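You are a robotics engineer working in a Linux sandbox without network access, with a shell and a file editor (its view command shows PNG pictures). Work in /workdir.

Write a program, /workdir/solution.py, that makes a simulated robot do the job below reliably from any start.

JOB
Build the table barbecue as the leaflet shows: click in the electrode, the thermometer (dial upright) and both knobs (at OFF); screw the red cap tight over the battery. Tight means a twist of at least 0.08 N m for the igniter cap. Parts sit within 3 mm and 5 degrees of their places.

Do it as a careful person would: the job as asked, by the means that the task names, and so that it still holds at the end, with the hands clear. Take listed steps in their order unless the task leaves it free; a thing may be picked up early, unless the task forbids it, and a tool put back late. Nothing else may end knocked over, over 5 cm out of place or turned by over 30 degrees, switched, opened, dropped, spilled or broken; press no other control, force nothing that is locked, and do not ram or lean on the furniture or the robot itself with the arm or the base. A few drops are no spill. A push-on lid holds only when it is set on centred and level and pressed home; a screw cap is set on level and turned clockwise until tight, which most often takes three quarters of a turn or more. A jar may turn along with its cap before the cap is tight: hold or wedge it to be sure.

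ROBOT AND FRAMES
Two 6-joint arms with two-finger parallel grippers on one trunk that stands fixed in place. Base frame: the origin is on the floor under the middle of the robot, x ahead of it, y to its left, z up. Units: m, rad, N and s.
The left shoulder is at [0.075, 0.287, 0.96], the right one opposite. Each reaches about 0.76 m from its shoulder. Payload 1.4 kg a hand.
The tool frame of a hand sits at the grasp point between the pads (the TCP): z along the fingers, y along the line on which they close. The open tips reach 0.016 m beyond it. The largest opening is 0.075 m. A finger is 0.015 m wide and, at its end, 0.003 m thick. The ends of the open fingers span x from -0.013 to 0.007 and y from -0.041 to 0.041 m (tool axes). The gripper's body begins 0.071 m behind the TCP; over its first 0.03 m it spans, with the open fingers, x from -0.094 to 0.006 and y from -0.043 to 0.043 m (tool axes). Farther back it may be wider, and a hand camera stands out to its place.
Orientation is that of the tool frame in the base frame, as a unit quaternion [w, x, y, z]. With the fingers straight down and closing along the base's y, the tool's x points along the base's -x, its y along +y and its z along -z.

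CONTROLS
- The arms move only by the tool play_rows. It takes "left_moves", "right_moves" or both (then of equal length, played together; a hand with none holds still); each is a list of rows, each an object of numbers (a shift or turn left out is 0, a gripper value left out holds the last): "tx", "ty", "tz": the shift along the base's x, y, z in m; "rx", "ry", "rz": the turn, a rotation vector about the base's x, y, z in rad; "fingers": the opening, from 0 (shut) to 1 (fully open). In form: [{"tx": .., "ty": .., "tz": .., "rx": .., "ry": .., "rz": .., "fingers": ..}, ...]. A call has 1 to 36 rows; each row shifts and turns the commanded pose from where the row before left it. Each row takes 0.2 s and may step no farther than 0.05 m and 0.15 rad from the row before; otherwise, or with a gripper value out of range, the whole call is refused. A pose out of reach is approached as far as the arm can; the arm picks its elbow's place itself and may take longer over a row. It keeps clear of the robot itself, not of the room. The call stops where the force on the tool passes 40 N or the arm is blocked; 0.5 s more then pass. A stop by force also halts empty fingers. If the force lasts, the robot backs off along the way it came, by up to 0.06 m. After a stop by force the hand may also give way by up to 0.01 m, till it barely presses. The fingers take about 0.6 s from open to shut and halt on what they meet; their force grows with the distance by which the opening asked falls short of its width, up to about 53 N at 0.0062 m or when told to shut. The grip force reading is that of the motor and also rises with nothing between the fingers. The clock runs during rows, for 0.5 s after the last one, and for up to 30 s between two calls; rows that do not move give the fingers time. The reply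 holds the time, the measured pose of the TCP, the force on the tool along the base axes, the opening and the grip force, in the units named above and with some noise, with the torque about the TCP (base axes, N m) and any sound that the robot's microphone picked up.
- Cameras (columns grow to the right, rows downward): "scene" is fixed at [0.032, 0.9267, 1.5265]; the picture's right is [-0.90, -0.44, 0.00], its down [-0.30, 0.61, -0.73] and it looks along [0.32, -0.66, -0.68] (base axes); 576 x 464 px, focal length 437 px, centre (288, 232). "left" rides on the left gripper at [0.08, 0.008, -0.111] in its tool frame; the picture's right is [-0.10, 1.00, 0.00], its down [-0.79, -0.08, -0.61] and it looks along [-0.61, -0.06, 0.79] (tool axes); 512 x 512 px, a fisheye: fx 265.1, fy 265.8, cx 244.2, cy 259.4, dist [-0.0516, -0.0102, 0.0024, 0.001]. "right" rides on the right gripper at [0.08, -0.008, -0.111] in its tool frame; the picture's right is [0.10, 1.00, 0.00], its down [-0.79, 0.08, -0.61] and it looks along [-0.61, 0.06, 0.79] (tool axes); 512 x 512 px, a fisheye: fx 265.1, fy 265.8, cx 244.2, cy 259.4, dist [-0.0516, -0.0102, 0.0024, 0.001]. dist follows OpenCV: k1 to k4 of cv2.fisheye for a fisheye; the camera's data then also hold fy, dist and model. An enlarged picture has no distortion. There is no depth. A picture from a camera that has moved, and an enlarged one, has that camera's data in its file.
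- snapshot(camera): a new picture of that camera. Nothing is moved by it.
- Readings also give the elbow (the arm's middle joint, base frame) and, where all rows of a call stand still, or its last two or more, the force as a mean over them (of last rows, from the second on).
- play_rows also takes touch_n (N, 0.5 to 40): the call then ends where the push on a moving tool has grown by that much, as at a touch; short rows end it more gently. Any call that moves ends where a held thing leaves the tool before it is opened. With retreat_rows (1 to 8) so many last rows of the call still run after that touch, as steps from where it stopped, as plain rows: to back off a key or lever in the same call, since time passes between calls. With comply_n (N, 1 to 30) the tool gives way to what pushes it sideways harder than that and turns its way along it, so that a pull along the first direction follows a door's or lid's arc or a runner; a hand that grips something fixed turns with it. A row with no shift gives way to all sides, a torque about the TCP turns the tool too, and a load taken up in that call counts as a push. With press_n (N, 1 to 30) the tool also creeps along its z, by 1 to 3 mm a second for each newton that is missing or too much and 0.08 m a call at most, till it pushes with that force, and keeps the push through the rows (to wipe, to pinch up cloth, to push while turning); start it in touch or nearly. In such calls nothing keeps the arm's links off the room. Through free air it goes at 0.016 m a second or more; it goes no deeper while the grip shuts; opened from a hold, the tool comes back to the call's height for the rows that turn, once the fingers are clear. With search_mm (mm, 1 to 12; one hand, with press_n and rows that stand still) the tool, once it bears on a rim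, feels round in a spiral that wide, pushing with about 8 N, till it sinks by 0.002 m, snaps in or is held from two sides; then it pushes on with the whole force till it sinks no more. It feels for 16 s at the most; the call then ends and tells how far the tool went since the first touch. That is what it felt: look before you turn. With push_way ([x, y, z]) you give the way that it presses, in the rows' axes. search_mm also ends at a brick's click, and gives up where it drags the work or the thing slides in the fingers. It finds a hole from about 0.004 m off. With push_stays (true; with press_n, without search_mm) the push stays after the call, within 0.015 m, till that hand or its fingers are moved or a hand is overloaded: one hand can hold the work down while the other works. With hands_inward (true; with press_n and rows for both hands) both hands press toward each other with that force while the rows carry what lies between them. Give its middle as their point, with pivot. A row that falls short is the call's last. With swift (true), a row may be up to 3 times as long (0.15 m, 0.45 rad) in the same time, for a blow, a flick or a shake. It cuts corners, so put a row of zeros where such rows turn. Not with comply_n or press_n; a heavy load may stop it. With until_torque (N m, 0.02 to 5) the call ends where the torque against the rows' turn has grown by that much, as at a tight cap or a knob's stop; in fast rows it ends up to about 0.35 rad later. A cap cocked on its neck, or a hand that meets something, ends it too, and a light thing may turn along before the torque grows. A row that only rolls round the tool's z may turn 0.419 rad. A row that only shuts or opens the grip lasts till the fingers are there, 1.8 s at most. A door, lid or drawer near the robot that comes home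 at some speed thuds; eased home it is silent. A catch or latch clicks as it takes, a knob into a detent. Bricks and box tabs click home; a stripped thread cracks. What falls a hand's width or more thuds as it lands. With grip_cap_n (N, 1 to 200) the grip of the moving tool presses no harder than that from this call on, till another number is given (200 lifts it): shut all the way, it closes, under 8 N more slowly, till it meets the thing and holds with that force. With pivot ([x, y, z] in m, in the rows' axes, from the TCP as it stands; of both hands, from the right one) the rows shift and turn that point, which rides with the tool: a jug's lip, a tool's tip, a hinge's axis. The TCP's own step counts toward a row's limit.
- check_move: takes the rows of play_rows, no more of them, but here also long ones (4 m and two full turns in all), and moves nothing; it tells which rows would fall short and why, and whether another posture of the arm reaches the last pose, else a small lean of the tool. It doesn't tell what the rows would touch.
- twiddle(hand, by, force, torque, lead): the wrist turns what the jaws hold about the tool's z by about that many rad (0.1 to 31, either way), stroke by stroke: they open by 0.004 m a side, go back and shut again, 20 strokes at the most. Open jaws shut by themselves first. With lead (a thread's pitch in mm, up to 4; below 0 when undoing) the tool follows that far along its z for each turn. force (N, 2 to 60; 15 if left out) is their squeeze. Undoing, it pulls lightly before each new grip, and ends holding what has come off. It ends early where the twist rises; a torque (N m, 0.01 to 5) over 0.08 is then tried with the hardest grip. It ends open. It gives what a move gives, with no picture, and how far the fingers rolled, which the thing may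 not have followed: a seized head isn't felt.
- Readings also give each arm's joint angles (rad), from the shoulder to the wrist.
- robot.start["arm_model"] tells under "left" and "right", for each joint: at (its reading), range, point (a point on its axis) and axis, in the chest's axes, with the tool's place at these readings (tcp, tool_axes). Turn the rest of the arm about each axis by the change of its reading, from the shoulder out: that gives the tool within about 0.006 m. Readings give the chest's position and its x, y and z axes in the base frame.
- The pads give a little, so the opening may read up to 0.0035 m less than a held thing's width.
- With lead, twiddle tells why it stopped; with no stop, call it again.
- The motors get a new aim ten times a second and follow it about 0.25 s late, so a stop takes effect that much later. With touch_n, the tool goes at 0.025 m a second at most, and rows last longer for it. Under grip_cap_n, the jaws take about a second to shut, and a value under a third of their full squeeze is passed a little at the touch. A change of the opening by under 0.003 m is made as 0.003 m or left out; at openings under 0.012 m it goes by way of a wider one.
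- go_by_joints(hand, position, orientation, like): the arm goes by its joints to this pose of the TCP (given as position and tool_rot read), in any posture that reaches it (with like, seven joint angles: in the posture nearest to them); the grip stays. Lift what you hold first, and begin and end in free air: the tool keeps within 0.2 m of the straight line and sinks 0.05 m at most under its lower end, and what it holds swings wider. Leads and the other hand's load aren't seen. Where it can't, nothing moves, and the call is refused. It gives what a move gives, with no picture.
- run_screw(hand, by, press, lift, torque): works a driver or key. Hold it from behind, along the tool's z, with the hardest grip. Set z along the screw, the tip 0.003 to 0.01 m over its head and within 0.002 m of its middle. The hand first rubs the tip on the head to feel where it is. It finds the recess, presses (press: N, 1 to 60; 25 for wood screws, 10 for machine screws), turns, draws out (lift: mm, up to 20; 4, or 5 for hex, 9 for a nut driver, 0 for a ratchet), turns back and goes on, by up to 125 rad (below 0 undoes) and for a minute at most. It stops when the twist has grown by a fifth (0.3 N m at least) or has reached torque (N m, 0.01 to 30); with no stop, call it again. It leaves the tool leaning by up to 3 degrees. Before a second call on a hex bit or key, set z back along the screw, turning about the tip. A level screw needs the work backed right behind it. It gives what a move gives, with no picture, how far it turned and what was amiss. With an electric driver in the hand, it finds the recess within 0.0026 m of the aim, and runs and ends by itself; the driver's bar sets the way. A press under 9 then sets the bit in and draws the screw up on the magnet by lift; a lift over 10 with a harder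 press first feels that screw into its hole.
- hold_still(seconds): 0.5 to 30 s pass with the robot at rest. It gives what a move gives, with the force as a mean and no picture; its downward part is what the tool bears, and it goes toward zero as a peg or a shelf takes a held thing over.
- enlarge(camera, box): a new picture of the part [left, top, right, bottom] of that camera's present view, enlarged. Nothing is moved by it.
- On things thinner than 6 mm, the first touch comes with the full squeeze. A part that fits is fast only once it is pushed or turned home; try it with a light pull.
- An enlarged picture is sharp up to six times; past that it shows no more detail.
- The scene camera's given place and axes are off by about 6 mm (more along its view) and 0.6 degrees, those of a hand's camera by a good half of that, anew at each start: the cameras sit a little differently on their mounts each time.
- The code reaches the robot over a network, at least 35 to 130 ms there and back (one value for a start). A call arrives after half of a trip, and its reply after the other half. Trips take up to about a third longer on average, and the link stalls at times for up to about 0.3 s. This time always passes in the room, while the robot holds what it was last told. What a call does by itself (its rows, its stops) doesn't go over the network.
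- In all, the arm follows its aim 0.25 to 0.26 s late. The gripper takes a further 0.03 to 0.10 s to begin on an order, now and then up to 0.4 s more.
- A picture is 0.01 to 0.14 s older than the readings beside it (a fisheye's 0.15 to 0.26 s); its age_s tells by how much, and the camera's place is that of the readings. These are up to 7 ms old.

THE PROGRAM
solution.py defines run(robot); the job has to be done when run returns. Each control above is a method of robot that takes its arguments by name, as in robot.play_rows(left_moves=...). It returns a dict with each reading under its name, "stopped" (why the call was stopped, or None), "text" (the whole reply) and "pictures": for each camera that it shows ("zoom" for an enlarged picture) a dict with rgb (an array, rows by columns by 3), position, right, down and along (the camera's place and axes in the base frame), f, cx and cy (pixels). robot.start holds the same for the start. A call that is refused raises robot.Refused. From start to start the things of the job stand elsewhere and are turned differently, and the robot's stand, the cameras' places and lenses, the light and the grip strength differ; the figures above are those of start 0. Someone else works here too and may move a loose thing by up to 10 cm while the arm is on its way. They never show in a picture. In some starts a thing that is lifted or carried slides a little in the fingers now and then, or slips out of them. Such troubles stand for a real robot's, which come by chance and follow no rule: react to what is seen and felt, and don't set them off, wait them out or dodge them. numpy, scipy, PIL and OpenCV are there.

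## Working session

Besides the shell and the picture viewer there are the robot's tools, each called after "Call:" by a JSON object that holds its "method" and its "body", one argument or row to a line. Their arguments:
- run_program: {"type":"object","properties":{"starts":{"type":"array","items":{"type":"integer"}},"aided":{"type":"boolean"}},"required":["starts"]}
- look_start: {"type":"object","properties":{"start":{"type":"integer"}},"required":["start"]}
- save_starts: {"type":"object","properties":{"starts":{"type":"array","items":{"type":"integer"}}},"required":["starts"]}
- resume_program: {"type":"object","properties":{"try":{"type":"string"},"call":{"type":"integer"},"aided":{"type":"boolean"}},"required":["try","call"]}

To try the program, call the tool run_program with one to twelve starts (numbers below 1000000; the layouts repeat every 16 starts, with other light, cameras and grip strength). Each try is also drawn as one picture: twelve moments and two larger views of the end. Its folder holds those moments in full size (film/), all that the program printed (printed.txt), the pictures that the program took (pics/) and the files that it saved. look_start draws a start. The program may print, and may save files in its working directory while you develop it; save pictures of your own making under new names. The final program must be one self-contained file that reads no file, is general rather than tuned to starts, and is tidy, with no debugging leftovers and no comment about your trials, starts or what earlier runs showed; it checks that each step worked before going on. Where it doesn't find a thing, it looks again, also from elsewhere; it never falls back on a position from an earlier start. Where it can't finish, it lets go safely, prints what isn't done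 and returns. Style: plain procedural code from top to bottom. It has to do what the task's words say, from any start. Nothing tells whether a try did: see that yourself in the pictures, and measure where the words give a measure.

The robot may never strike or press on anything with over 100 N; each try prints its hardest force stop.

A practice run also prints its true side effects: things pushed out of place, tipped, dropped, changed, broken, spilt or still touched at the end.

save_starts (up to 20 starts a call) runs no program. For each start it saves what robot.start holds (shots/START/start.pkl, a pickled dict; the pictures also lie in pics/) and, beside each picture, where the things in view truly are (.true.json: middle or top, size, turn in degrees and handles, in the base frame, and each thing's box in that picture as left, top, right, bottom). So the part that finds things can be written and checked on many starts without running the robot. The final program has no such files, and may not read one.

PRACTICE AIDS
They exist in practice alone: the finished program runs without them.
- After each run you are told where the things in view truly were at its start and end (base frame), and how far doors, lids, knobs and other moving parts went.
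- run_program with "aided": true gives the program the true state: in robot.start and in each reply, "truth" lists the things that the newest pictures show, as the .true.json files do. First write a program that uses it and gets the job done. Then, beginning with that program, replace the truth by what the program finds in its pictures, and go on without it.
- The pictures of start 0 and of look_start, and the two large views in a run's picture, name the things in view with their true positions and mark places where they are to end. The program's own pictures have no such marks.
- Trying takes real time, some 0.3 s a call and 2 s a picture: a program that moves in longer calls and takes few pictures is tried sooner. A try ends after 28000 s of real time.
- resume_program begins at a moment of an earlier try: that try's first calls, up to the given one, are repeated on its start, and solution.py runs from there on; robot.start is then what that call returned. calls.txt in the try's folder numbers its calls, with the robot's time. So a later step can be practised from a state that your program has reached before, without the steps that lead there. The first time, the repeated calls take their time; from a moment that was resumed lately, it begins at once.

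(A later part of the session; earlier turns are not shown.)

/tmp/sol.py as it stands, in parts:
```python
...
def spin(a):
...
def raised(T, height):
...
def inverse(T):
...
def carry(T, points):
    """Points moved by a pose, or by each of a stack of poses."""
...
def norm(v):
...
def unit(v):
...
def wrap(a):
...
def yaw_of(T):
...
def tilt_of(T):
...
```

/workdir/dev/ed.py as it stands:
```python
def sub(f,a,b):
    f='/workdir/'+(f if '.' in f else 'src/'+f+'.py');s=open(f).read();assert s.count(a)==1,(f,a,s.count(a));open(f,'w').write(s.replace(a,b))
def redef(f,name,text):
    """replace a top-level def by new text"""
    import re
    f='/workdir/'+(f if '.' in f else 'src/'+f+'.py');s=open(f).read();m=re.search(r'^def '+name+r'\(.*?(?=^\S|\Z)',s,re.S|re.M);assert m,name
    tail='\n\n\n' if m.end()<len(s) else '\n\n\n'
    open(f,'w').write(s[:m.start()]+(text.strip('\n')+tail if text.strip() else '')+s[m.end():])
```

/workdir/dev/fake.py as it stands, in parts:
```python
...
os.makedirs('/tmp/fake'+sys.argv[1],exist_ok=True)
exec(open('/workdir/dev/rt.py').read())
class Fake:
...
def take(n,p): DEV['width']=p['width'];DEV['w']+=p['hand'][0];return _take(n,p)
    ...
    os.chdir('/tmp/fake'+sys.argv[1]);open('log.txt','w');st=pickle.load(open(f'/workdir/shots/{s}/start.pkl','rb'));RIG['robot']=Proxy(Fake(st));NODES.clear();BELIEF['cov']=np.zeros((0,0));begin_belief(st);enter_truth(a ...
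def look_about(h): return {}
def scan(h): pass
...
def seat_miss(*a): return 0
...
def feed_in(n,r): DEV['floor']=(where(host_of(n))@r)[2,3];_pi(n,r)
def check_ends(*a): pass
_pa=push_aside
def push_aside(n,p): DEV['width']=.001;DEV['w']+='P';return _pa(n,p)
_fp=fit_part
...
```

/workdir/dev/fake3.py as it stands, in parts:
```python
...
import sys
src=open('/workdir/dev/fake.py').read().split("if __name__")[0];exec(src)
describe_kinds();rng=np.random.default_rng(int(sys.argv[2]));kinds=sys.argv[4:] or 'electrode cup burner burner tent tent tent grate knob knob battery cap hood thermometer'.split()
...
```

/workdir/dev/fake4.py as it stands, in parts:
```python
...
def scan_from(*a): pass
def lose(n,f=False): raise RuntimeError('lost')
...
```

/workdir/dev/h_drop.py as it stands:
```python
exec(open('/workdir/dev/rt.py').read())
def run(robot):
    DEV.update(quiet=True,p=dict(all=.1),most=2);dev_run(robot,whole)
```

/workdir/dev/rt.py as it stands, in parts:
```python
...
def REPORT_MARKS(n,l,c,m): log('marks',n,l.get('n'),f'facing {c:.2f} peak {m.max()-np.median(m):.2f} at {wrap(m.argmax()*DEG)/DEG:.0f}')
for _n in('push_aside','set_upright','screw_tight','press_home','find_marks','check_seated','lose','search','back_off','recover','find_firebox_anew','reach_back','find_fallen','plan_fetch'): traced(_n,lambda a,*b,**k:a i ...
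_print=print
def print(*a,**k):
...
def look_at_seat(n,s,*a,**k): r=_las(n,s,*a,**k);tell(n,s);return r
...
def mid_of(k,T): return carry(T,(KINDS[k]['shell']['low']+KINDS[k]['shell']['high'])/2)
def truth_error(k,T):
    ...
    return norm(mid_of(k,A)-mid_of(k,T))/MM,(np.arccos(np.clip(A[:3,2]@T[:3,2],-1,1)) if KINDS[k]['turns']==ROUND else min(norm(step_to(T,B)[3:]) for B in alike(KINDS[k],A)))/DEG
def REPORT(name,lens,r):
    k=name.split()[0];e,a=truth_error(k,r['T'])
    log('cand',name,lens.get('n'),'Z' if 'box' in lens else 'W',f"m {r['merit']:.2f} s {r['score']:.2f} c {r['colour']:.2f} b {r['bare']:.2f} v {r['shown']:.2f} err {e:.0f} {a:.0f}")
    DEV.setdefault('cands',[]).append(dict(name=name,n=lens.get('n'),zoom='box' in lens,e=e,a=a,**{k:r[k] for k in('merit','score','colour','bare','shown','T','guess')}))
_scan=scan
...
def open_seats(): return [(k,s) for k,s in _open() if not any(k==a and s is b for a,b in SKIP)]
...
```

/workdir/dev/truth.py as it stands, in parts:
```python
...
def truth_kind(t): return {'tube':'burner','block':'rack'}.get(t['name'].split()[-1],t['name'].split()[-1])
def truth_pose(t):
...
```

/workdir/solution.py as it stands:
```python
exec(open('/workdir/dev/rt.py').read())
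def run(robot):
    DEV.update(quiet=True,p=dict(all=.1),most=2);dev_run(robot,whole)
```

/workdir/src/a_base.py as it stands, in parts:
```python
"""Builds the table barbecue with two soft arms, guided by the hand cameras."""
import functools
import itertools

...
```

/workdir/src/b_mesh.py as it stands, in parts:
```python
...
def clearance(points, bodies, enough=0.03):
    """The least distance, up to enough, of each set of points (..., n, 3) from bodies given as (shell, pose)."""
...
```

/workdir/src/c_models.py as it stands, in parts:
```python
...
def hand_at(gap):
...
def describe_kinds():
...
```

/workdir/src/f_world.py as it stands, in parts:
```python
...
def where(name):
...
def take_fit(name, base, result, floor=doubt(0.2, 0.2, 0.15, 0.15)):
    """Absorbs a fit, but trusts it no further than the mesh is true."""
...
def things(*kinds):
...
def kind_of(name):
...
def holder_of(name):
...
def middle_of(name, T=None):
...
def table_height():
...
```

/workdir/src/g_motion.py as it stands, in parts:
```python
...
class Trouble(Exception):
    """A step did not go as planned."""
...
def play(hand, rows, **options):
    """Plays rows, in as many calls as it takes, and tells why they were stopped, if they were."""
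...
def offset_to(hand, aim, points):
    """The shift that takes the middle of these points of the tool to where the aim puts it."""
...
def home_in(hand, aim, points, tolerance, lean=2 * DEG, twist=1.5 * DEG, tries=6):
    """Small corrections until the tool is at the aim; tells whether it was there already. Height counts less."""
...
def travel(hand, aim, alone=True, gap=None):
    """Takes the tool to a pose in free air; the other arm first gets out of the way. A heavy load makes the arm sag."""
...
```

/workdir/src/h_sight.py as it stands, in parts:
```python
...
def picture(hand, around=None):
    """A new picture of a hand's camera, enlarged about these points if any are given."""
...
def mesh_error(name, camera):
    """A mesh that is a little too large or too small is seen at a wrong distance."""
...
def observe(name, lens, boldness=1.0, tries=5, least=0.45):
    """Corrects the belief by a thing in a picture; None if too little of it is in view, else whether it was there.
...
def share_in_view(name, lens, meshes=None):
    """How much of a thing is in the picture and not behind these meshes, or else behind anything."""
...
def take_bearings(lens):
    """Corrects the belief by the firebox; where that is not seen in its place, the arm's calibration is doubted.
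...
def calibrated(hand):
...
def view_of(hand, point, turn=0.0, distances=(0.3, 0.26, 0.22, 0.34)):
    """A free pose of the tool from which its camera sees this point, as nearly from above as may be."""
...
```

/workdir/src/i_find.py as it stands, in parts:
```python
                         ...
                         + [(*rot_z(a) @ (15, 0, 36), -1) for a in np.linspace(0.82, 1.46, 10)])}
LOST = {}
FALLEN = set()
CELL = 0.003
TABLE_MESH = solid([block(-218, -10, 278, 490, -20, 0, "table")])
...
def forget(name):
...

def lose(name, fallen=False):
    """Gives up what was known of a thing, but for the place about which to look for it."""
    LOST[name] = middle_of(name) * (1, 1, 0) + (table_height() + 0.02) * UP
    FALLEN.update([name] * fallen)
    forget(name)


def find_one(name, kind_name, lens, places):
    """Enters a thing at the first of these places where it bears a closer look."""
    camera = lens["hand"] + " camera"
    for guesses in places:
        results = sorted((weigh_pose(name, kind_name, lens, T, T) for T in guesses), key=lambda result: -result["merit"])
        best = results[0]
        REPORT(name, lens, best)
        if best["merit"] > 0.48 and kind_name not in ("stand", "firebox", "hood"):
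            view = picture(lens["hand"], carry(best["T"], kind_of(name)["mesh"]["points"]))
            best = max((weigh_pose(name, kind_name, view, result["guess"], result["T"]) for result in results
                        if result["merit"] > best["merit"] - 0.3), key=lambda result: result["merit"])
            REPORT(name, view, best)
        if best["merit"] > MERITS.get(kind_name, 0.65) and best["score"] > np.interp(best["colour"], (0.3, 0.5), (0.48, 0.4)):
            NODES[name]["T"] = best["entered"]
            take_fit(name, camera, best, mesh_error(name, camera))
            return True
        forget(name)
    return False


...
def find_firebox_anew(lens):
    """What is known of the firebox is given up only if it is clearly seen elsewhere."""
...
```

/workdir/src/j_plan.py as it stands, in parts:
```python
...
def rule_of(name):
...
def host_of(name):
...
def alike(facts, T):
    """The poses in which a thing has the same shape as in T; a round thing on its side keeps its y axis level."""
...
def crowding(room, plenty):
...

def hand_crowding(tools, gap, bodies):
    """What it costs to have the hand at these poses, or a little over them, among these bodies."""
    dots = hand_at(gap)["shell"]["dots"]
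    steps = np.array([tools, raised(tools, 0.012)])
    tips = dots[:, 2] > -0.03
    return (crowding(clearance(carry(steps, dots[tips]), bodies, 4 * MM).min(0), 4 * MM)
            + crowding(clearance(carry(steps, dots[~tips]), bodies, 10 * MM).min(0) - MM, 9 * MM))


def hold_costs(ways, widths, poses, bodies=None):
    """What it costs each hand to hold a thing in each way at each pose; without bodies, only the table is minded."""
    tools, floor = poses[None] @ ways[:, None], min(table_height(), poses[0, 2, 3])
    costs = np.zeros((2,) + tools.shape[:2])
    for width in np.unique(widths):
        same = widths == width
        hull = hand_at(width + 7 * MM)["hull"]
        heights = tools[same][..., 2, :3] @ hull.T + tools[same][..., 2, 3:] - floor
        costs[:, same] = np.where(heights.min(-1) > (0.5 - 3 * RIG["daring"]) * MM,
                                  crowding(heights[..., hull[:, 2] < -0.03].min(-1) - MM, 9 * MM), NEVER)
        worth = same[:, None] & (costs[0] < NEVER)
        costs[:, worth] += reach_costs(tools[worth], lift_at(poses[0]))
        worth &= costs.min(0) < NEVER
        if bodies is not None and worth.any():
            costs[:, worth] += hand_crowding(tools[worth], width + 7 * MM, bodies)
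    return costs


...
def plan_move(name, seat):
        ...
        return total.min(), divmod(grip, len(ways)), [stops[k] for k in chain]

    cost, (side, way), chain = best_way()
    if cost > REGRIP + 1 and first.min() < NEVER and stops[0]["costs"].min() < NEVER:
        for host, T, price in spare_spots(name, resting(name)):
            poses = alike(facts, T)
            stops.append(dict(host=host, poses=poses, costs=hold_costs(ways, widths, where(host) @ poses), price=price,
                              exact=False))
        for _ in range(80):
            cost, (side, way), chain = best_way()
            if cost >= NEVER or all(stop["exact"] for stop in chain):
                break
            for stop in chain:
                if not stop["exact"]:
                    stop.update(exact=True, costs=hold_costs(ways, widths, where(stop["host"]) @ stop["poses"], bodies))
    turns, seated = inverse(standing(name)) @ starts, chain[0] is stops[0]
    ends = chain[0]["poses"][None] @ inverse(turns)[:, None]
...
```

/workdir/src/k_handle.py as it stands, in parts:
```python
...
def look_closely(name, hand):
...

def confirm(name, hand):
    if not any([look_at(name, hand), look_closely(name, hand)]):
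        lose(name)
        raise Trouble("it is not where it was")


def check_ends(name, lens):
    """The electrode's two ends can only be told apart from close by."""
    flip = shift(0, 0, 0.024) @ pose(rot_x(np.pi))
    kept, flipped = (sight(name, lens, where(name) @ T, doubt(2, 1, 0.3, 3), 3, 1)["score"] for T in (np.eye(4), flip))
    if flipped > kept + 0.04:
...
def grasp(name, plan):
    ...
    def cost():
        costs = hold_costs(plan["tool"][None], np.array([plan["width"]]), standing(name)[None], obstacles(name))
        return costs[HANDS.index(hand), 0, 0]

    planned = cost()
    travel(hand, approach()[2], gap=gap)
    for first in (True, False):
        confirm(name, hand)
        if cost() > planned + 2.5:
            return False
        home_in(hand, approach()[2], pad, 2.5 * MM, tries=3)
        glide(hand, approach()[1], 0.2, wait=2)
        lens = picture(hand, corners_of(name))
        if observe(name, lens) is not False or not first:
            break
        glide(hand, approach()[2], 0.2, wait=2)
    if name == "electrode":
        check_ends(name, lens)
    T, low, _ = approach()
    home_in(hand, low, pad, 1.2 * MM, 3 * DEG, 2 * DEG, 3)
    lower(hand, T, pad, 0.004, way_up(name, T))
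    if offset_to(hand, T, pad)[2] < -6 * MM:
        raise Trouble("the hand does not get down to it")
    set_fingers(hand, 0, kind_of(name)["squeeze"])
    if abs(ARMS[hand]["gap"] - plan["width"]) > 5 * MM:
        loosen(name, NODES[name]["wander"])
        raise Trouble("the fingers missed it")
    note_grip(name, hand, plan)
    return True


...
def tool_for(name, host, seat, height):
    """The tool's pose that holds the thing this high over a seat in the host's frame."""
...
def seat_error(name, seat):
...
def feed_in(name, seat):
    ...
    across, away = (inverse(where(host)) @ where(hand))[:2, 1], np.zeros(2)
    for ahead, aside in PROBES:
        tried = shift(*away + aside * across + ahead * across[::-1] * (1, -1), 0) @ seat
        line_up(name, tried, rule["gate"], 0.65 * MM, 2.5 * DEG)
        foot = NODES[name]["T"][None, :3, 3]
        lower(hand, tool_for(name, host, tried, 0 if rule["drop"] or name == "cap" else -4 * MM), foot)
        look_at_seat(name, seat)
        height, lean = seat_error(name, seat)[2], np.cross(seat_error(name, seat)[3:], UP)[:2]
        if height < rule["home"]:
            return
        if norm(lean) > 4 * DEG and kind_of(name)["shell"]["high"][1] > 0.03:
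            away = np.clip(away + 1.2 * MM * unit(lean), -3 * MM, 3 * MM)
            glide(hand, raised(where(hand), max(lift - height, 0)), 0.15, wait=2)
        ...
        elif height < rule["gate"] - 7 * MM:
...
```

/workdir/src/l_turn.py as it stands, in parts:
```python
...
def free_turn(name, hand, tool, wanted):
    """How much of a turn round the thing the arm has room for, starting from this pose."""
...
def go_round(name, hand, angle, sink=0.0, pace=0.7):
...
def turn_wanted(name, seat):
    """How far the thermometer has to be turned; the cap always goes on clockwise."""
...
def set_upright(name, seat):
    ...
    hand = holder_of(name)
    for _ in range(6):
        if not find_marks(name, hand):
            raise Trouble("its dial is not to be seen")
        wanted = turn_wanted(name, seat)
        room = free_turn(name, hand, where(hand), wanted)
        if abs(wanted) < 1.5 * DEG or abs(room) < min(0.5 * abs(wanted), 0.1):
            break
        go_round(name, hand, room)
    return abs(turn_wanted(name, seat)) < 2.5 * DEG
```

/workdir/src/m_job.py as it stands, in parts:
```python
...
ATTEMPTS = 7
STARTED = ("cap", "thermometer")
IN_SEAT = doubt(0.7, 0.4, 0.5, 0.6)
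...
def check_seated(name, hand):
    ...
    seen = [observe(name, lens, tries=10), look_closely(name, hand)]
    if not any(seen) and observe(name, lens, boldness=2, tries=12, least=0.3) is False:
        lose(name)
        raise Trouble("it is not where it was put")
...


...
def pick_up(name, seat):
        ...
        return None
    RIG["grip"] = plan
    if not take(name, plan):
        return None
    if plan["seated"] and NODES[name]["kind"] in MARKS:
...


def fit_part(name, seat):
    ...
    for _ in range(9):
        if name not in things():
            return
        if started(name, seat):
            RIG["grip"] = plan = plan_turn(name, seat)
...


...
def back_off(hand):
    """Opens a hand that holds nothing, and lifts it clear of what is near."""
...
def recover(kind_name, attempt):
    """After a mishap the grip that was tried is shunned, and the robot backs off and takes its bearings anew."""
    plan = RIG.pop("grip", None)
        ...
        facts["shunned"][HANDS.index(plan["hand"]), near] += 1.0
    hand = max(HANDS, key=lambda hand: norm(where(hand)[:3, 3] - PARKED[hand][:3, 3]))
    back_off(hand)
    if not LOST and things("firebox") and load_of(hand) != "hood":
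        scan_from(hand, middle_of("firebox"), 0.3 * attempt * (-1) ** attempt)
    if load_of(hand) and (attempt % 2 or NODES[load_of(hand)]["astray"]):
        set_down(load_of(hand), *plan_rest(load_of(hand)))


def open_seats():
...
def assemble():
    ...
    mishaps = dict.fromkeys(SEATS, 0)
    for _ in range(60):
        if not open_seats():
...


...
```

```bash
cd /workdir && python - <<'E'
exec(open('dev/ed.py').read())
# neighbours
redef('i_find','look_about','''
def check_places(lens, *apart):
    """A loose thing that should be in plain view but is not in its place is lost."""
    hand = lens["hand"]
    for name in things(*STOCK) * calibrated(hand):
        offset = carry(inverse(where(hand + " camera")), middle_of(name))
        if NODES[name]["parent"] == "table" and name not in apart and norm(offset) < 0.36 and unit(offset)[2] > 0.68:
            if share_in_view(name, lens) > 0.6 and observe(name, lens, tries=3) is False and not look_closely(name, hand):
                lose(name)


def look_about(hand):
    """Takes a wide picture and checks what is known against it."""
    lens = picture(hand)
    if take_bearings(lens) is False and calibrated(hand):
        find_firebox_anew(lens)
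    check_places(lens, "firebox")
    if calibrated(hand):
        observe("stand", lens, least=0.55)
    return lens
''')
sub('i_find','''            take_fit(name, camera, best, mesh_error(name, camera))
            return True
''','''            take_fit(name, camera, best, mesh_error(name, camera))
            forget_overlaps(name)
            return True
''')
sub('i_find','def find_one(','''def forget_overlaps(name):
    """A cup or a thermometer that seems to reach into a thing that has just been found was a glint on it."""
    for faint in {"cup", "thermometer"} & set(things()) - {name} if name != "rack" else ():
        dots = carry(where(faint), kind_of(faint)["shell"]["dots"])
        if NODES[faint]["parent"] == "table" and clearance(dots, [(kind_of(name)["shell"], where(name))]) < -4 * MM:
            forget(faint)


def find_one(''')
# grasp
redef('k_handle','confirm','''
def confirm(name, hand):
    """Looks at a thing and at its neighbours."""
    lens = picture(hand)
    take_bearings(lens)
    if not any([observe(name, lens), look_closely(name, hand)]):
        lose(name)
        raise Trouble("it is not where it was")
    check_places(lens, name, "firebox")
''')
sub('k_handle','        if cost() > planned + 2.5:\n','        if LOST or cost() > planned + 2.5:\n')
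sub('k_handle','''    home_in(hand, low, pad, 1.2 * MM, 3 * DEG, 2 * DEG, 3)
''','''    home_in(hand, low, pad, 1.2 * MM, 3 * DEG, 2 * DEG, 3)
    if norm(offset_to(hand, low, pad)[:2]) > 6 * MM:
        raise Trouble("something is in the hand's way")
''')
sub('k_handle','''        if height < rule["home"]:
            return
        if norm(lean) > 4 * DEG and kind_of(name)["shell"]["high"][1] > 0.03:
''','''        tipped = norm(lean) > 4 * DEG and kind_of(name)["shell"]["high"][1] > 0.03
        if height < rule["home"] and not tipped:
            return
        if tipped:
''')
redef('k_handle','press_home','''
def square_up(name, seat):
    """Stands the held part upright on the axis of its seat, as high and as turned as it is."""
    error, host = seat_error(name, seat), host_of(name)
    upright = seat @ spin(yaw_of(inverse(where(host) @ seat) @ where(name)))
    home_in(holder_of(name), tool_for(name, host, upright, error[2] + MM), NODES[name]["T"][None, :3, 3], MM, 1.5 * DEG, 3 * DEG, 4)


def press_home(name, seat):
    hand, force = holder_of(name), rule_of(name)["press"]
    for push in (force, 1.4 * force, 1.5 * force):
        if push > force:
            square_up(name, seat)
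        RIG["heard"] = ""
        play(hand, [{}] * 15, press_n=push, push_way=[0, 0, -1])
        play(hand, [{}] * 6, press_n=1, push_way=[0, 0, -1])
        if "snap" in RIG["heard"]:
            return
        look_at_seat(name, seat)
    if seat_error(name, seat)[2] > 1.5 * MM:
        raise Trouble("it does not click")
''')
sub('l_turn','''        wanted = turn_wanted(name, seat)
        room = free_turn(name, hand, where(hand), wanted)
        if abs(wanted) < 1.5 * DEG or abs(room) < min(0.5 * abs(wanted), 0.1):
            break
        go_round(name, hand, room)
''','''        wanted = turn_wanted(name, seat)
        room = free_turn(name, hand, where(hand), wanted)
        if abs(wanted) >= 1.5 * DEG and abs(room) >= min(0.5 * abs(wanted), 0.1):
            go_round(name, hand, room)
        elif tilt_of(where(name)) > 3 * DEG and turn < 4:
            square_up(name, seat)
        else:
            break
''')
sub('l_turn','''    for _ in range(6):
        if not find_marks''','''    for turn in range(7):
        if not find_marks''')
# margins
redef('j_plan','hand_crowding','''
def hand_crowding(tools, gap, bodies, spare=MM):
    """What it costs to have the hand at these poses, or a little over them, among these bodies; all but the fingertips
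    keep this much room to spare."""
    dots = hand_at(gap)["shell"]["dots"]
    steps = np.array([tools, raised(tools, 0.012)])
    tips = dots[:, 2] > -0.03
    return (crowding(clearance(carry(steps, dots[tips]), bodies, 4 * MM).min(0), 4 * MM)
            + crowding(clearance(carry(steps, dots[~tips]), bodies, 9 * MM + spare).min(0) - spare, 9 * MM))
''')
sub('j_plan','''    costs = np.zeros((2,) + tools.shape[:2])
''','''    costs = np.zeros((2,) + tools.shape[:2])
    spare = MM + 2.5 * MM * (1 - RIG["daring"]) * (poses[0, 2, 3] < table_height() + 0.025)
''')
sub('j_plan','hand_crowding(tools[worth], width + 7 * MM, bodies)','hand_crowding(tools[worth], width + 7 * MM, bodies, spare)')
# job
sub('m_job','''observe(name, lens, boldness=2, tries=12, least=0.3) is False:
        lose(name)''','''observe(name, lens, 2, 12, 0.33 if NODES[name]["kind"] == "grate" else 0.42) is False:
        lose(name, True)''')
sub('m_job','''    RIG["grip"] = plan
    if not take(name, plan):
''','''    if not plan["seated"] and plan["host"] == "table":
        scan_from(plan["hand"], (where("table") @ plan["pose"])[:3, 3], 0.0)
        if LOST:
            return None
    RIG["grip"] = plan
    if not take(name, plan):
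''')
sub('m_job','''        if name not in things():
            return
        if started''','''        if LOST or name not in things():
            return
        if started''')
sub('m_job','''    hand = max(HANDS, key=lambda hand: norm(where(hand)[:3, 3] - PARKED[hand][:3, 3]))
    back_off(hand)
''','''    FALLEN.update(LOST if attempt else ())
    hand = max(HANDS, key=lambda hand: norm(where(hand)[:3, 3] - PARKED[hand][:3, 3]))
    back_off(hand)
''')
sub('m_job','''    """After a mishap the grip that was tried is shunned, and the robot backs off and takes its bearings anew."""''','''    """After a mishap the grip that was tried is shunned, and the robot backs off and takes its bearings anew. Once
    mishaps repeat, what is lost may lie any way up."""''')
sub('m_job','for _ in range(60):','for _ in range(80):')
E
grep -n -B2 -A14 'def clearance' src/b_mesh.py; grep -n 'look_at(' src/*.py
```

```text
92-
93-
94:def clearance(points, bodies, enough=0.03):
95-    """The least distance, up to enough, of each set of points (..., n, 3) from bodies given as (shell, pose)."""
96-    flat = points.reshape(-1, 3).astype(np.float32)
97-    least = np.full(len(flat), enough, np.float32)
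98-    for body, T in bodies:
99-        corners = carry(T, np.stack(np.meshgrid(*zip(body["low"], body["high"])), -1).reshape(-1, 3))
100-        near, back = np.arange(len(flat)), inverse(T).astype(np.float32)
101-        for k in (2, 1, 0):
102-            column = flat[near, k]
103-            near = near[(column < corners[:, k].max() + enough) & (column > corners[:, k].min() - enough)]
104-        for first in range(0, len(near), 4000):
105-            some = near[first:first + 4000]
106-            heights = body["planes"][:, :3] @ carry(back, flat[some]).T + body["planes"][:, 3:]
107-            least[some] = np.minimum(least[some], np.maximum.reduceat(heights, body["starts"]).min(0))
108-    return least.reshape(points.shape[:-1]).min(-1)
src/k_handle.py:6:def look_at(name, hand):
src/k_handle.py:205:    look_at(name, hand) or confirm(name, hand)
src/m_job.py:54:        look_at(name, hand)
```

```bash
cd /workdir && python - <<'E'
exec(open('dev/ed.py').read())
redef('i_find','lose','''
def lose(name, fallen=False):
    """Gives up what was known of a thing, but for the place about which to look for it. What is lost again and again
    may lie any way up."""
    LOST[name] = middle_of(name) * (1, 1, 0) + (table_height() + 0.02) * UP
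    LOSSES[name] += 1
    if fallen or LOSSES[name] > 1 and name != "rack":
        FALLEN.add(name)
    forget(name)
''')
sub('i_find','LOST = {}\n','LOST = {}\nLOSSES = collections.Counter()\n')
sub('a_base','import functools\n','import collections\nimport functools\n')
sub('i_find','''    for name in things(*STOCK) * calibrated(hand):
        offset = carry(inverse(where(hand + " camera")), middle_of(name))
        if NODES[name]["parent"] == "table" and name not in apart and norm(offset) < 0.36 and unit(offset)[2] > 0.68:
            if share_in_view(name, lens) > 0.6 and observe(name, lens, tries=3) is False and not look_closely(name, hand):
                lose(name)
''','''    for name in things(*STOCK) * calibrated(hand):
        offset = carry(inverse(where(hand + " camera")), middle_of(name))
        if NODES[name]["parent"] != "table" or name in apart or LOSSES[name] > 2 or norm(offset) > 0.36 or unit(offset)[2] < 0.68:
            continue
        if share_in_view(name, lens) > 0.6 and observe(name, lens, tries=3) is False and not look_closely(name, hand):
            lose(name)
''')
sub('m_job','''    FALLEN.update(LOST if attempt else ())
''','')
sub('m_job',''' Once
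    mishaps repeat, what is lost may lie any way up."""''','"""')
sub('dev/fake.py',"def check_ends(*a): pass\n","def check_ends(*a): pass\ndef check_places(*a): pass\n")
sub('dev/rt.py',"'find_fallen','plan_fetch')","'find_fallen','plan_fetch','square_up')")
sub('dev/rt.py',"def REPORT(name,lens,r):\n    k=name.split()[0];e,a=truth_error(k,r['T'])","def REPORT(name,lens,r):\n    k=name.split()[0]\n    try: e,a=truth_error(k,r['T'])\n    except Exception: e=a=np.nan")
E
(python dev/fake.py 0 1 2 3 4 5 6 7 > /tmp/f1.txt 2>&1 &) ; python dev/fake.py 8 9 10 11 12 13 14 15 > /tmp/f2.txt 2>&1; sleep 25; cat /tmp/f1.txt /tmp/f2.txt | cut -c1-260
```

```text
0  ele:r.l. cup:l.l. bur:r.l. bur:r.l. ten:l. ten:r.l. ten:r.l. gra:l. gra:l. kno:l. kno:r. bat:r. cap:r.l. hoo:l.l. the:r.l. [] robot 698s real 30
1  ele:Pl.r.l. cup:l.l. bur:r.l. bur:r.l. ten:l. ten:r.l. ten:Pl.l. gra:l. gra:l. kno:l. kno:l. bat:l. cap:r.l. hoo:l.l. the:r.l.l.. [] robot 785s real 32
2  ele:l.r.l. cup:l. bur:r.l. bur:r.l. ten:l. ten:Pl. ten:r.l. gra:l. gra:l. kno:l. kno:r. bat:l. cap:l. hoo:l. the:r.l.l.. [] robot 701s real 26
3  ele:Pl.l. cup:l. bur:r.l. bur:r.l. ten:r.l. ten:r.l. ten:Pr.l. gra:l. gra:l. kno:l. kno:r. bat:l. cap:r.l. hoo:l.l. the:l.. [] robot 761s real 28
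4  ele:r.r.l. cup:l. bur:r.l. bur:r.l. ten:l. ten:l. ten:r.l. gra:l. gra:l. kno:l. kno:l. bat:l. cap:r.l. hoo:l.l. the:l. [] robot 685s real 28
5  ele:r.l. cup:l. bur:r. bur:r.l. ten:r.l. ten:r. ten:Pr.l. gra:l. gra:l. kno:l. kno:r. bat:r. cap:l. hoo:l. the:r.l.. [] robot 646s real 25
6  ele:l. cup:l. bur:r.l. bur:r.l. ten:l. ten:l. ten:Pl. gra:l. gra:l. kno:l. kno:l. bat:l. cap:r.l. hoo:l. the:r.l. [] robot 577s real 38
7  ele:l.l. cup:l. bur:r.l. bur:r.l. ten:l. ten:r.l. ten:l. gra:l. gra:l. kno:l. kno:l. bat:r. cap:r.l. hoo:l. the:l. [] robot 576s real 22
8  ele:l. cup:l. bur:r.l. bur:r.l. ten:l. ten:r.l. ten:r.l. gra:l. gra:l. kno:l. kno:l. bat:l. cap:r.l. hoo:l. the:r.l.. [] robot 665s real 20
9  ele:l.r.l. cup:l. bur:r.l. bur:r.l. ten:l. ten:r.l. ten:Pl. gra:l. gra:l. kno:l. kno:l. bat:l. cap:r.l. hoo:l. the:l.. [] robot 641s real 29
10  ele:l.l. cup:l. bur:r.l. bur:r.l. ten:l. ten:r.l. ten:Pl. gra:l. gra:l. kno:l. kno:l. bat:l. cap:r.l. hoo:l. the:l. [] robot 618s real 22
11  ele:r.l. cup:l. bur:r.l. bur:r.l. ten:l. ten:r.l. ten:Pl. gra:l. gra:l. kno:l. kno:r. bat:r. cap:l. hoo:l. the:r.l.. [] robot 644s real 28
12  ele:l.l. cup:l. bur:r.l. bur:r.l. ten:l. ten:r.l. ten:Pl. gra:l. gra:l. kno:l. kno:l. bat:r. cap:l.l. hoo:l. the:l. [] robot 605s real 30
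13  ele:r.l.l. cup:l. bur:r.l. bur:r.l. ten:l. ten:r.l. ten:r.l. gra:l. gra:l. kno:l. kno:l. bat:r. cap:r.l. hoo:l.l. the:r.l.. [] robot 742s real 29
14  ele:l.l.l. cup:l. bur:r.l. bur:r.l. ten:l. ten:l. ten:Pl. gra:l. gra:l. kno:l. kno:l. bat:l. cap:l. hoo:l. the:l.. [] robot 581s real 25
15  ele:l.l. cup:l. bur:r.l. bur:r.l. ten:l. ten:r.l. ten:l. gra:l. gra:l. kno:l. kno:l. bat:l. cap:r.l. hoo:l. the:l.. [] robot 584s real 25
```

```bash
cd /workdir && cat > dev/audit.py <<'E'
# last true pose of each part against its seat (aided runs): mm and degrees
import sys
exec(open('/workdir/dev/rt.py').read())
describe_kinds()
for d in sorted(sum([glob.glob(f'/workdir/runs/{a}*') for a in sys.argv[1:]],[])):
    last={};H={};box0=None
    for f in sorted(glob.glob(d+'/ov/[0-9]*.pkl')):
        tr=[t for t in pickle.load(open(f,'rb'))[0]['truth'] if 'yaw' in t]
        for t in tr:
            if truth_kind(t) in('firebox','hood'): H[truth_kind(t)]=truth_pose(t)
        if box0 is None and 'firebox' in H: box0=H['firebox']
        for t in tr:
            k=truth_kind(t);h='hood' if k=='thermometer' else 'firebox'
            if k in SEATS and h in H:
                T=inverse(H[h])@truth_pose(t);i=int(np.argmin([norm(mid_of(k,T)-mid_of(k,s)) for s in SEATS[k]['seats']]));s=SEATS[k]['seats'][i]
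                e=(mid_of(k,T)-mid_of(k,s))/MM
                if norm(e)<60: last[k,i]=(e,t['tilt'],0 if KINDS[k]['turns']==ROUND and k!='thermometer' else min(abs(wrap(yaw_of(A)))/DEG for A in (alike(KINDS[k],T) if k not in('thermometer','knob') else [T])),int(f[-8:-4]))
    o=[]
    for k in SEATS:
        for i in range(len(SEATS[k]['seats'])):
            if (k,i) not in last: o.append(f'{k}:NONE');continue
            e,tl,y,n=last[k,i];bad=norm(e)>2.6 or tl>3 or y>3.5
            o.append(f"{k[:3]} {norm(e):.1f}"+(f' !!{e} t{tl} y{y:.0f} @{n}' if bad else ''))
    print(d[-11:],'box moved %.0f;'%(norm(H['firebox'][:3,3]-box0[:3,3])/MM),' '.join(o))
E
python dev/audit.py 046 048 049
```

```text
046_start52 box moved 0; ele 1.5 cup 1.0 bur 1.3 bur 1.1 ten 0.8 ten 1.3 ten 1.5 gra 2.0 gra 1.1 kno 1.5 kno 1.0 bat 0.4 cap 0.7 hoo 0.6 the 1.0
046_start53 box moved 0; ele 1.4 cup 1.9 bur 1.0 bur 1.2 ten 0.5 ten 0.7 ten 1.0 gra 1.7 gra 1.2 kno 1.8 kno 1.4 bat 0.5 cap 0.6 hoo 1.1 the 1.2
048_start58 box moved 0; ele 1.8 cup 1.0 bur 1.2 bur 1.3 ten 1.7 ten 1.4 ten 1.8 gra 0.7 gra 1.0 kno 1.1 kno 1.2 bat 0.9 cap 0.9 hoo 1.6 the 1.0
048_start59 box moved 0; ele 1.2 cup 1.7 bur 1.2 bur 1.1 ten 1.7 ten 0.7 ten 0.6 gra 0.5 gra 0.7 kno 1.1 kno 1.0 bat 0.2 cap 0.2 hoo 1.7 the 1.1
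049_start57 box moved 10; ele 1.2 cup 1.1 bur 1.0 bur 1.1 ten 26.5 !![  3.4  -0.4 -26.3] t13 y1 @1243 ten 0.2 ten 37.6 !![  1.3  -1.3 -37.6] t19 y2 @1153 gra 1.0 gra 1.5 kno 1.8 kno 0.7 bat 0.5 cap 1.4 hoo 1.8 the 1.2
049_start61 box moved 1; ele 1.3 cup 1.2 bur 1.8 bur 1.1 ten 0.5 ten 1.8 ten 0.5 gra 0.7 gra 1.9 kno 1.2 kno 2.7 !![-1.  -2.5 -0.5] t0 y1 @1552 bat 0.5 cap 1.1 hoo 1.1 the 1.0
049_start62 box moved 0; ele 1.4 cup 0.8 bur 1.0 bur 1.2 ten 0.5 ten 1.6 ten 0.3 gra 1.1 gra 2.1 kno 1.8 kno 1.4 bat 0.5 cap 0.6 hoo 2.0 the 1.2
049_start63 box moved 0; ele 1.3 cup 1.2 bur 1.1 bur 1.8 ten 0.5 ten 0.5 tent:NONE gra 1.6 gra 0.7 kno 1.9 kno 1.2 bat 0.5 cap 1.1 hoo 1.5 thermometer:NONE
```

```bash
cd /workdir && python - <<'E'
exec(open('dev/ed.py').read())
redef('m_job','check_seated','''
def check_layer(kind_name, hand, newest=None):
    """Looks at the seated parts of a kind; one that does not sit right has to be done again. Tells whether all showed."""
    lens, shown = picture(hand), True
    take_bearings(lens)
    for name in things(kind_name):
        if NODES[name]["seat"] is None:
            continue
        if name != newest and share_in_view(name, lens) < 0.4:
            shown = False
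            continue
        seen = observe(name, lens, tries=10)
        if (name == newest or not seen) and look_closely(name, hand):
            seen = True
        if not seen and observe(name, lens, 2, 12, 0.33 if kind_name == "grate" else 0.42) is False:
            lose(name, True)
        elif seat_miss(name, NODES[name]["seat"]) > 1:
            NODES[name]["seat"] = None
    return shown


def check_seated(name, hand):
    """Looks at a part that was let go at its seat, and at its fellows."""
    kind_name = NODES[name]["kind"]
    if not check_layer(kind_name, hand, name) and all(kind != kind_name for kind, _ in open_seats()):
        travel(hand, view_of(hand, middle_of("firebox")))
        check_layer(kind_name, hand)
    if name not in things() or NODES[name]["seat"] is None:
        raise Trouble("it does not sit right")
''')
sub('m_job','''        scan_from(hand, middle_of("firebox"), 0.3 * attempt * (-1) ** attempt)
''','''        scan_from(hand, middle_of("firebox"), 0.3 * attempt * (-1) ** attempt)
        laid = [NODES[name]["kind"] for kind in LAID for name in things(kind) if NODES[name]["seat"] is not None]
        if laid and laid[-1] != "hood":
            check_layer(laid[-1], hand)
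''')
sub('m_job','STARTED = (','LAID = ("cup", "burner", "tent", "grate", "hood")\nSTARTED = (')
sub('dev/rt.py',"'square_up')","'square_up','check_layer')")
E
sed -n '/^def recover/,/^def open_seats/p' src/m_job.py; python dev/fake.py 9 | cut -c1-200; cp dev/h_drop.py solution.py
```

```text
def recover(kind_name, attempt):
    """After a mishap the grip that was tried is shunned, and the robot backs off and takes its bearings anew."""
    plan = RIG.pop("grip", None)
    if plan:
        facts = KINDS[kind_name]
        near = np.array([norm(step_to(T, facts["tools"][plan["way"]]) * (9, 9, 9, 1, 1, 1)) < 0.15 for T in facts["tools"]])
        facts["shunned"][HANDS.index(plan["hand"]), near] += 1.0
    hand = max(HANDS, key=lambda hand: norm(where(hand)[:3, 3] - PARKED[hand][:3, 3]))
    back_off(hand)
    if not LOST and things("firebox") and load_of(hand) != "hood":
        scan_from(hand, middle_of("firebox"), 0.3 * attempt * (-1) ** attempt)
        laid = [NODES[name]["kind"] for kind in LAID for name in things(kind) if NODES[name]["seat"] is not None]
        if laid and laid[-1] != "hood":
            check_layer(laid[-1], hand)
    if load_of(hand) and (attempt % 2 or NODES[load_of(hand)]["astray"]):
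        set_down(load_of(hand), *plan_rest(load_of(hand)))


def open_seats():
9  ele:l.r.l. cup:l. bur:r.l. bur:r.l. ten:l. ten:r.l. ten:Pl. gra:l. gra:l. kno:l. kno:l. bat:l. cap:r.l. hoo:l. the:l.. [] robot 641s real 29
```

```bash
cd /workdir && ls && wc -l src/*.py && head -c 1500 solution.py
```

```text
bak
build.py
dev
lg
log.txt
mont.py
pics
runs
shots
solution.py
src
start0
v
   109 src/a_base.py
   110 src/b_mesh.py
   247 src/c_models.py
   192 src/d_fit.py
    85 src/e_arm.py
   225 src/f_world.py
   275 src/g_motion.py
   167 src/h_sight.py
   409 src/i_find.py
   128 src/i_gone.py
   320 src/j_plan.py
   314 src/k_handle.py
   101 src/l_turn.py
   238 src/m_job.py
  2920 total
exec(open('/workdir/dev/rt.py').read())
def run(robot):
    DEV.update(quiet=True,p=dict(all=.1),most=2);dev_run(robot,whole)
```

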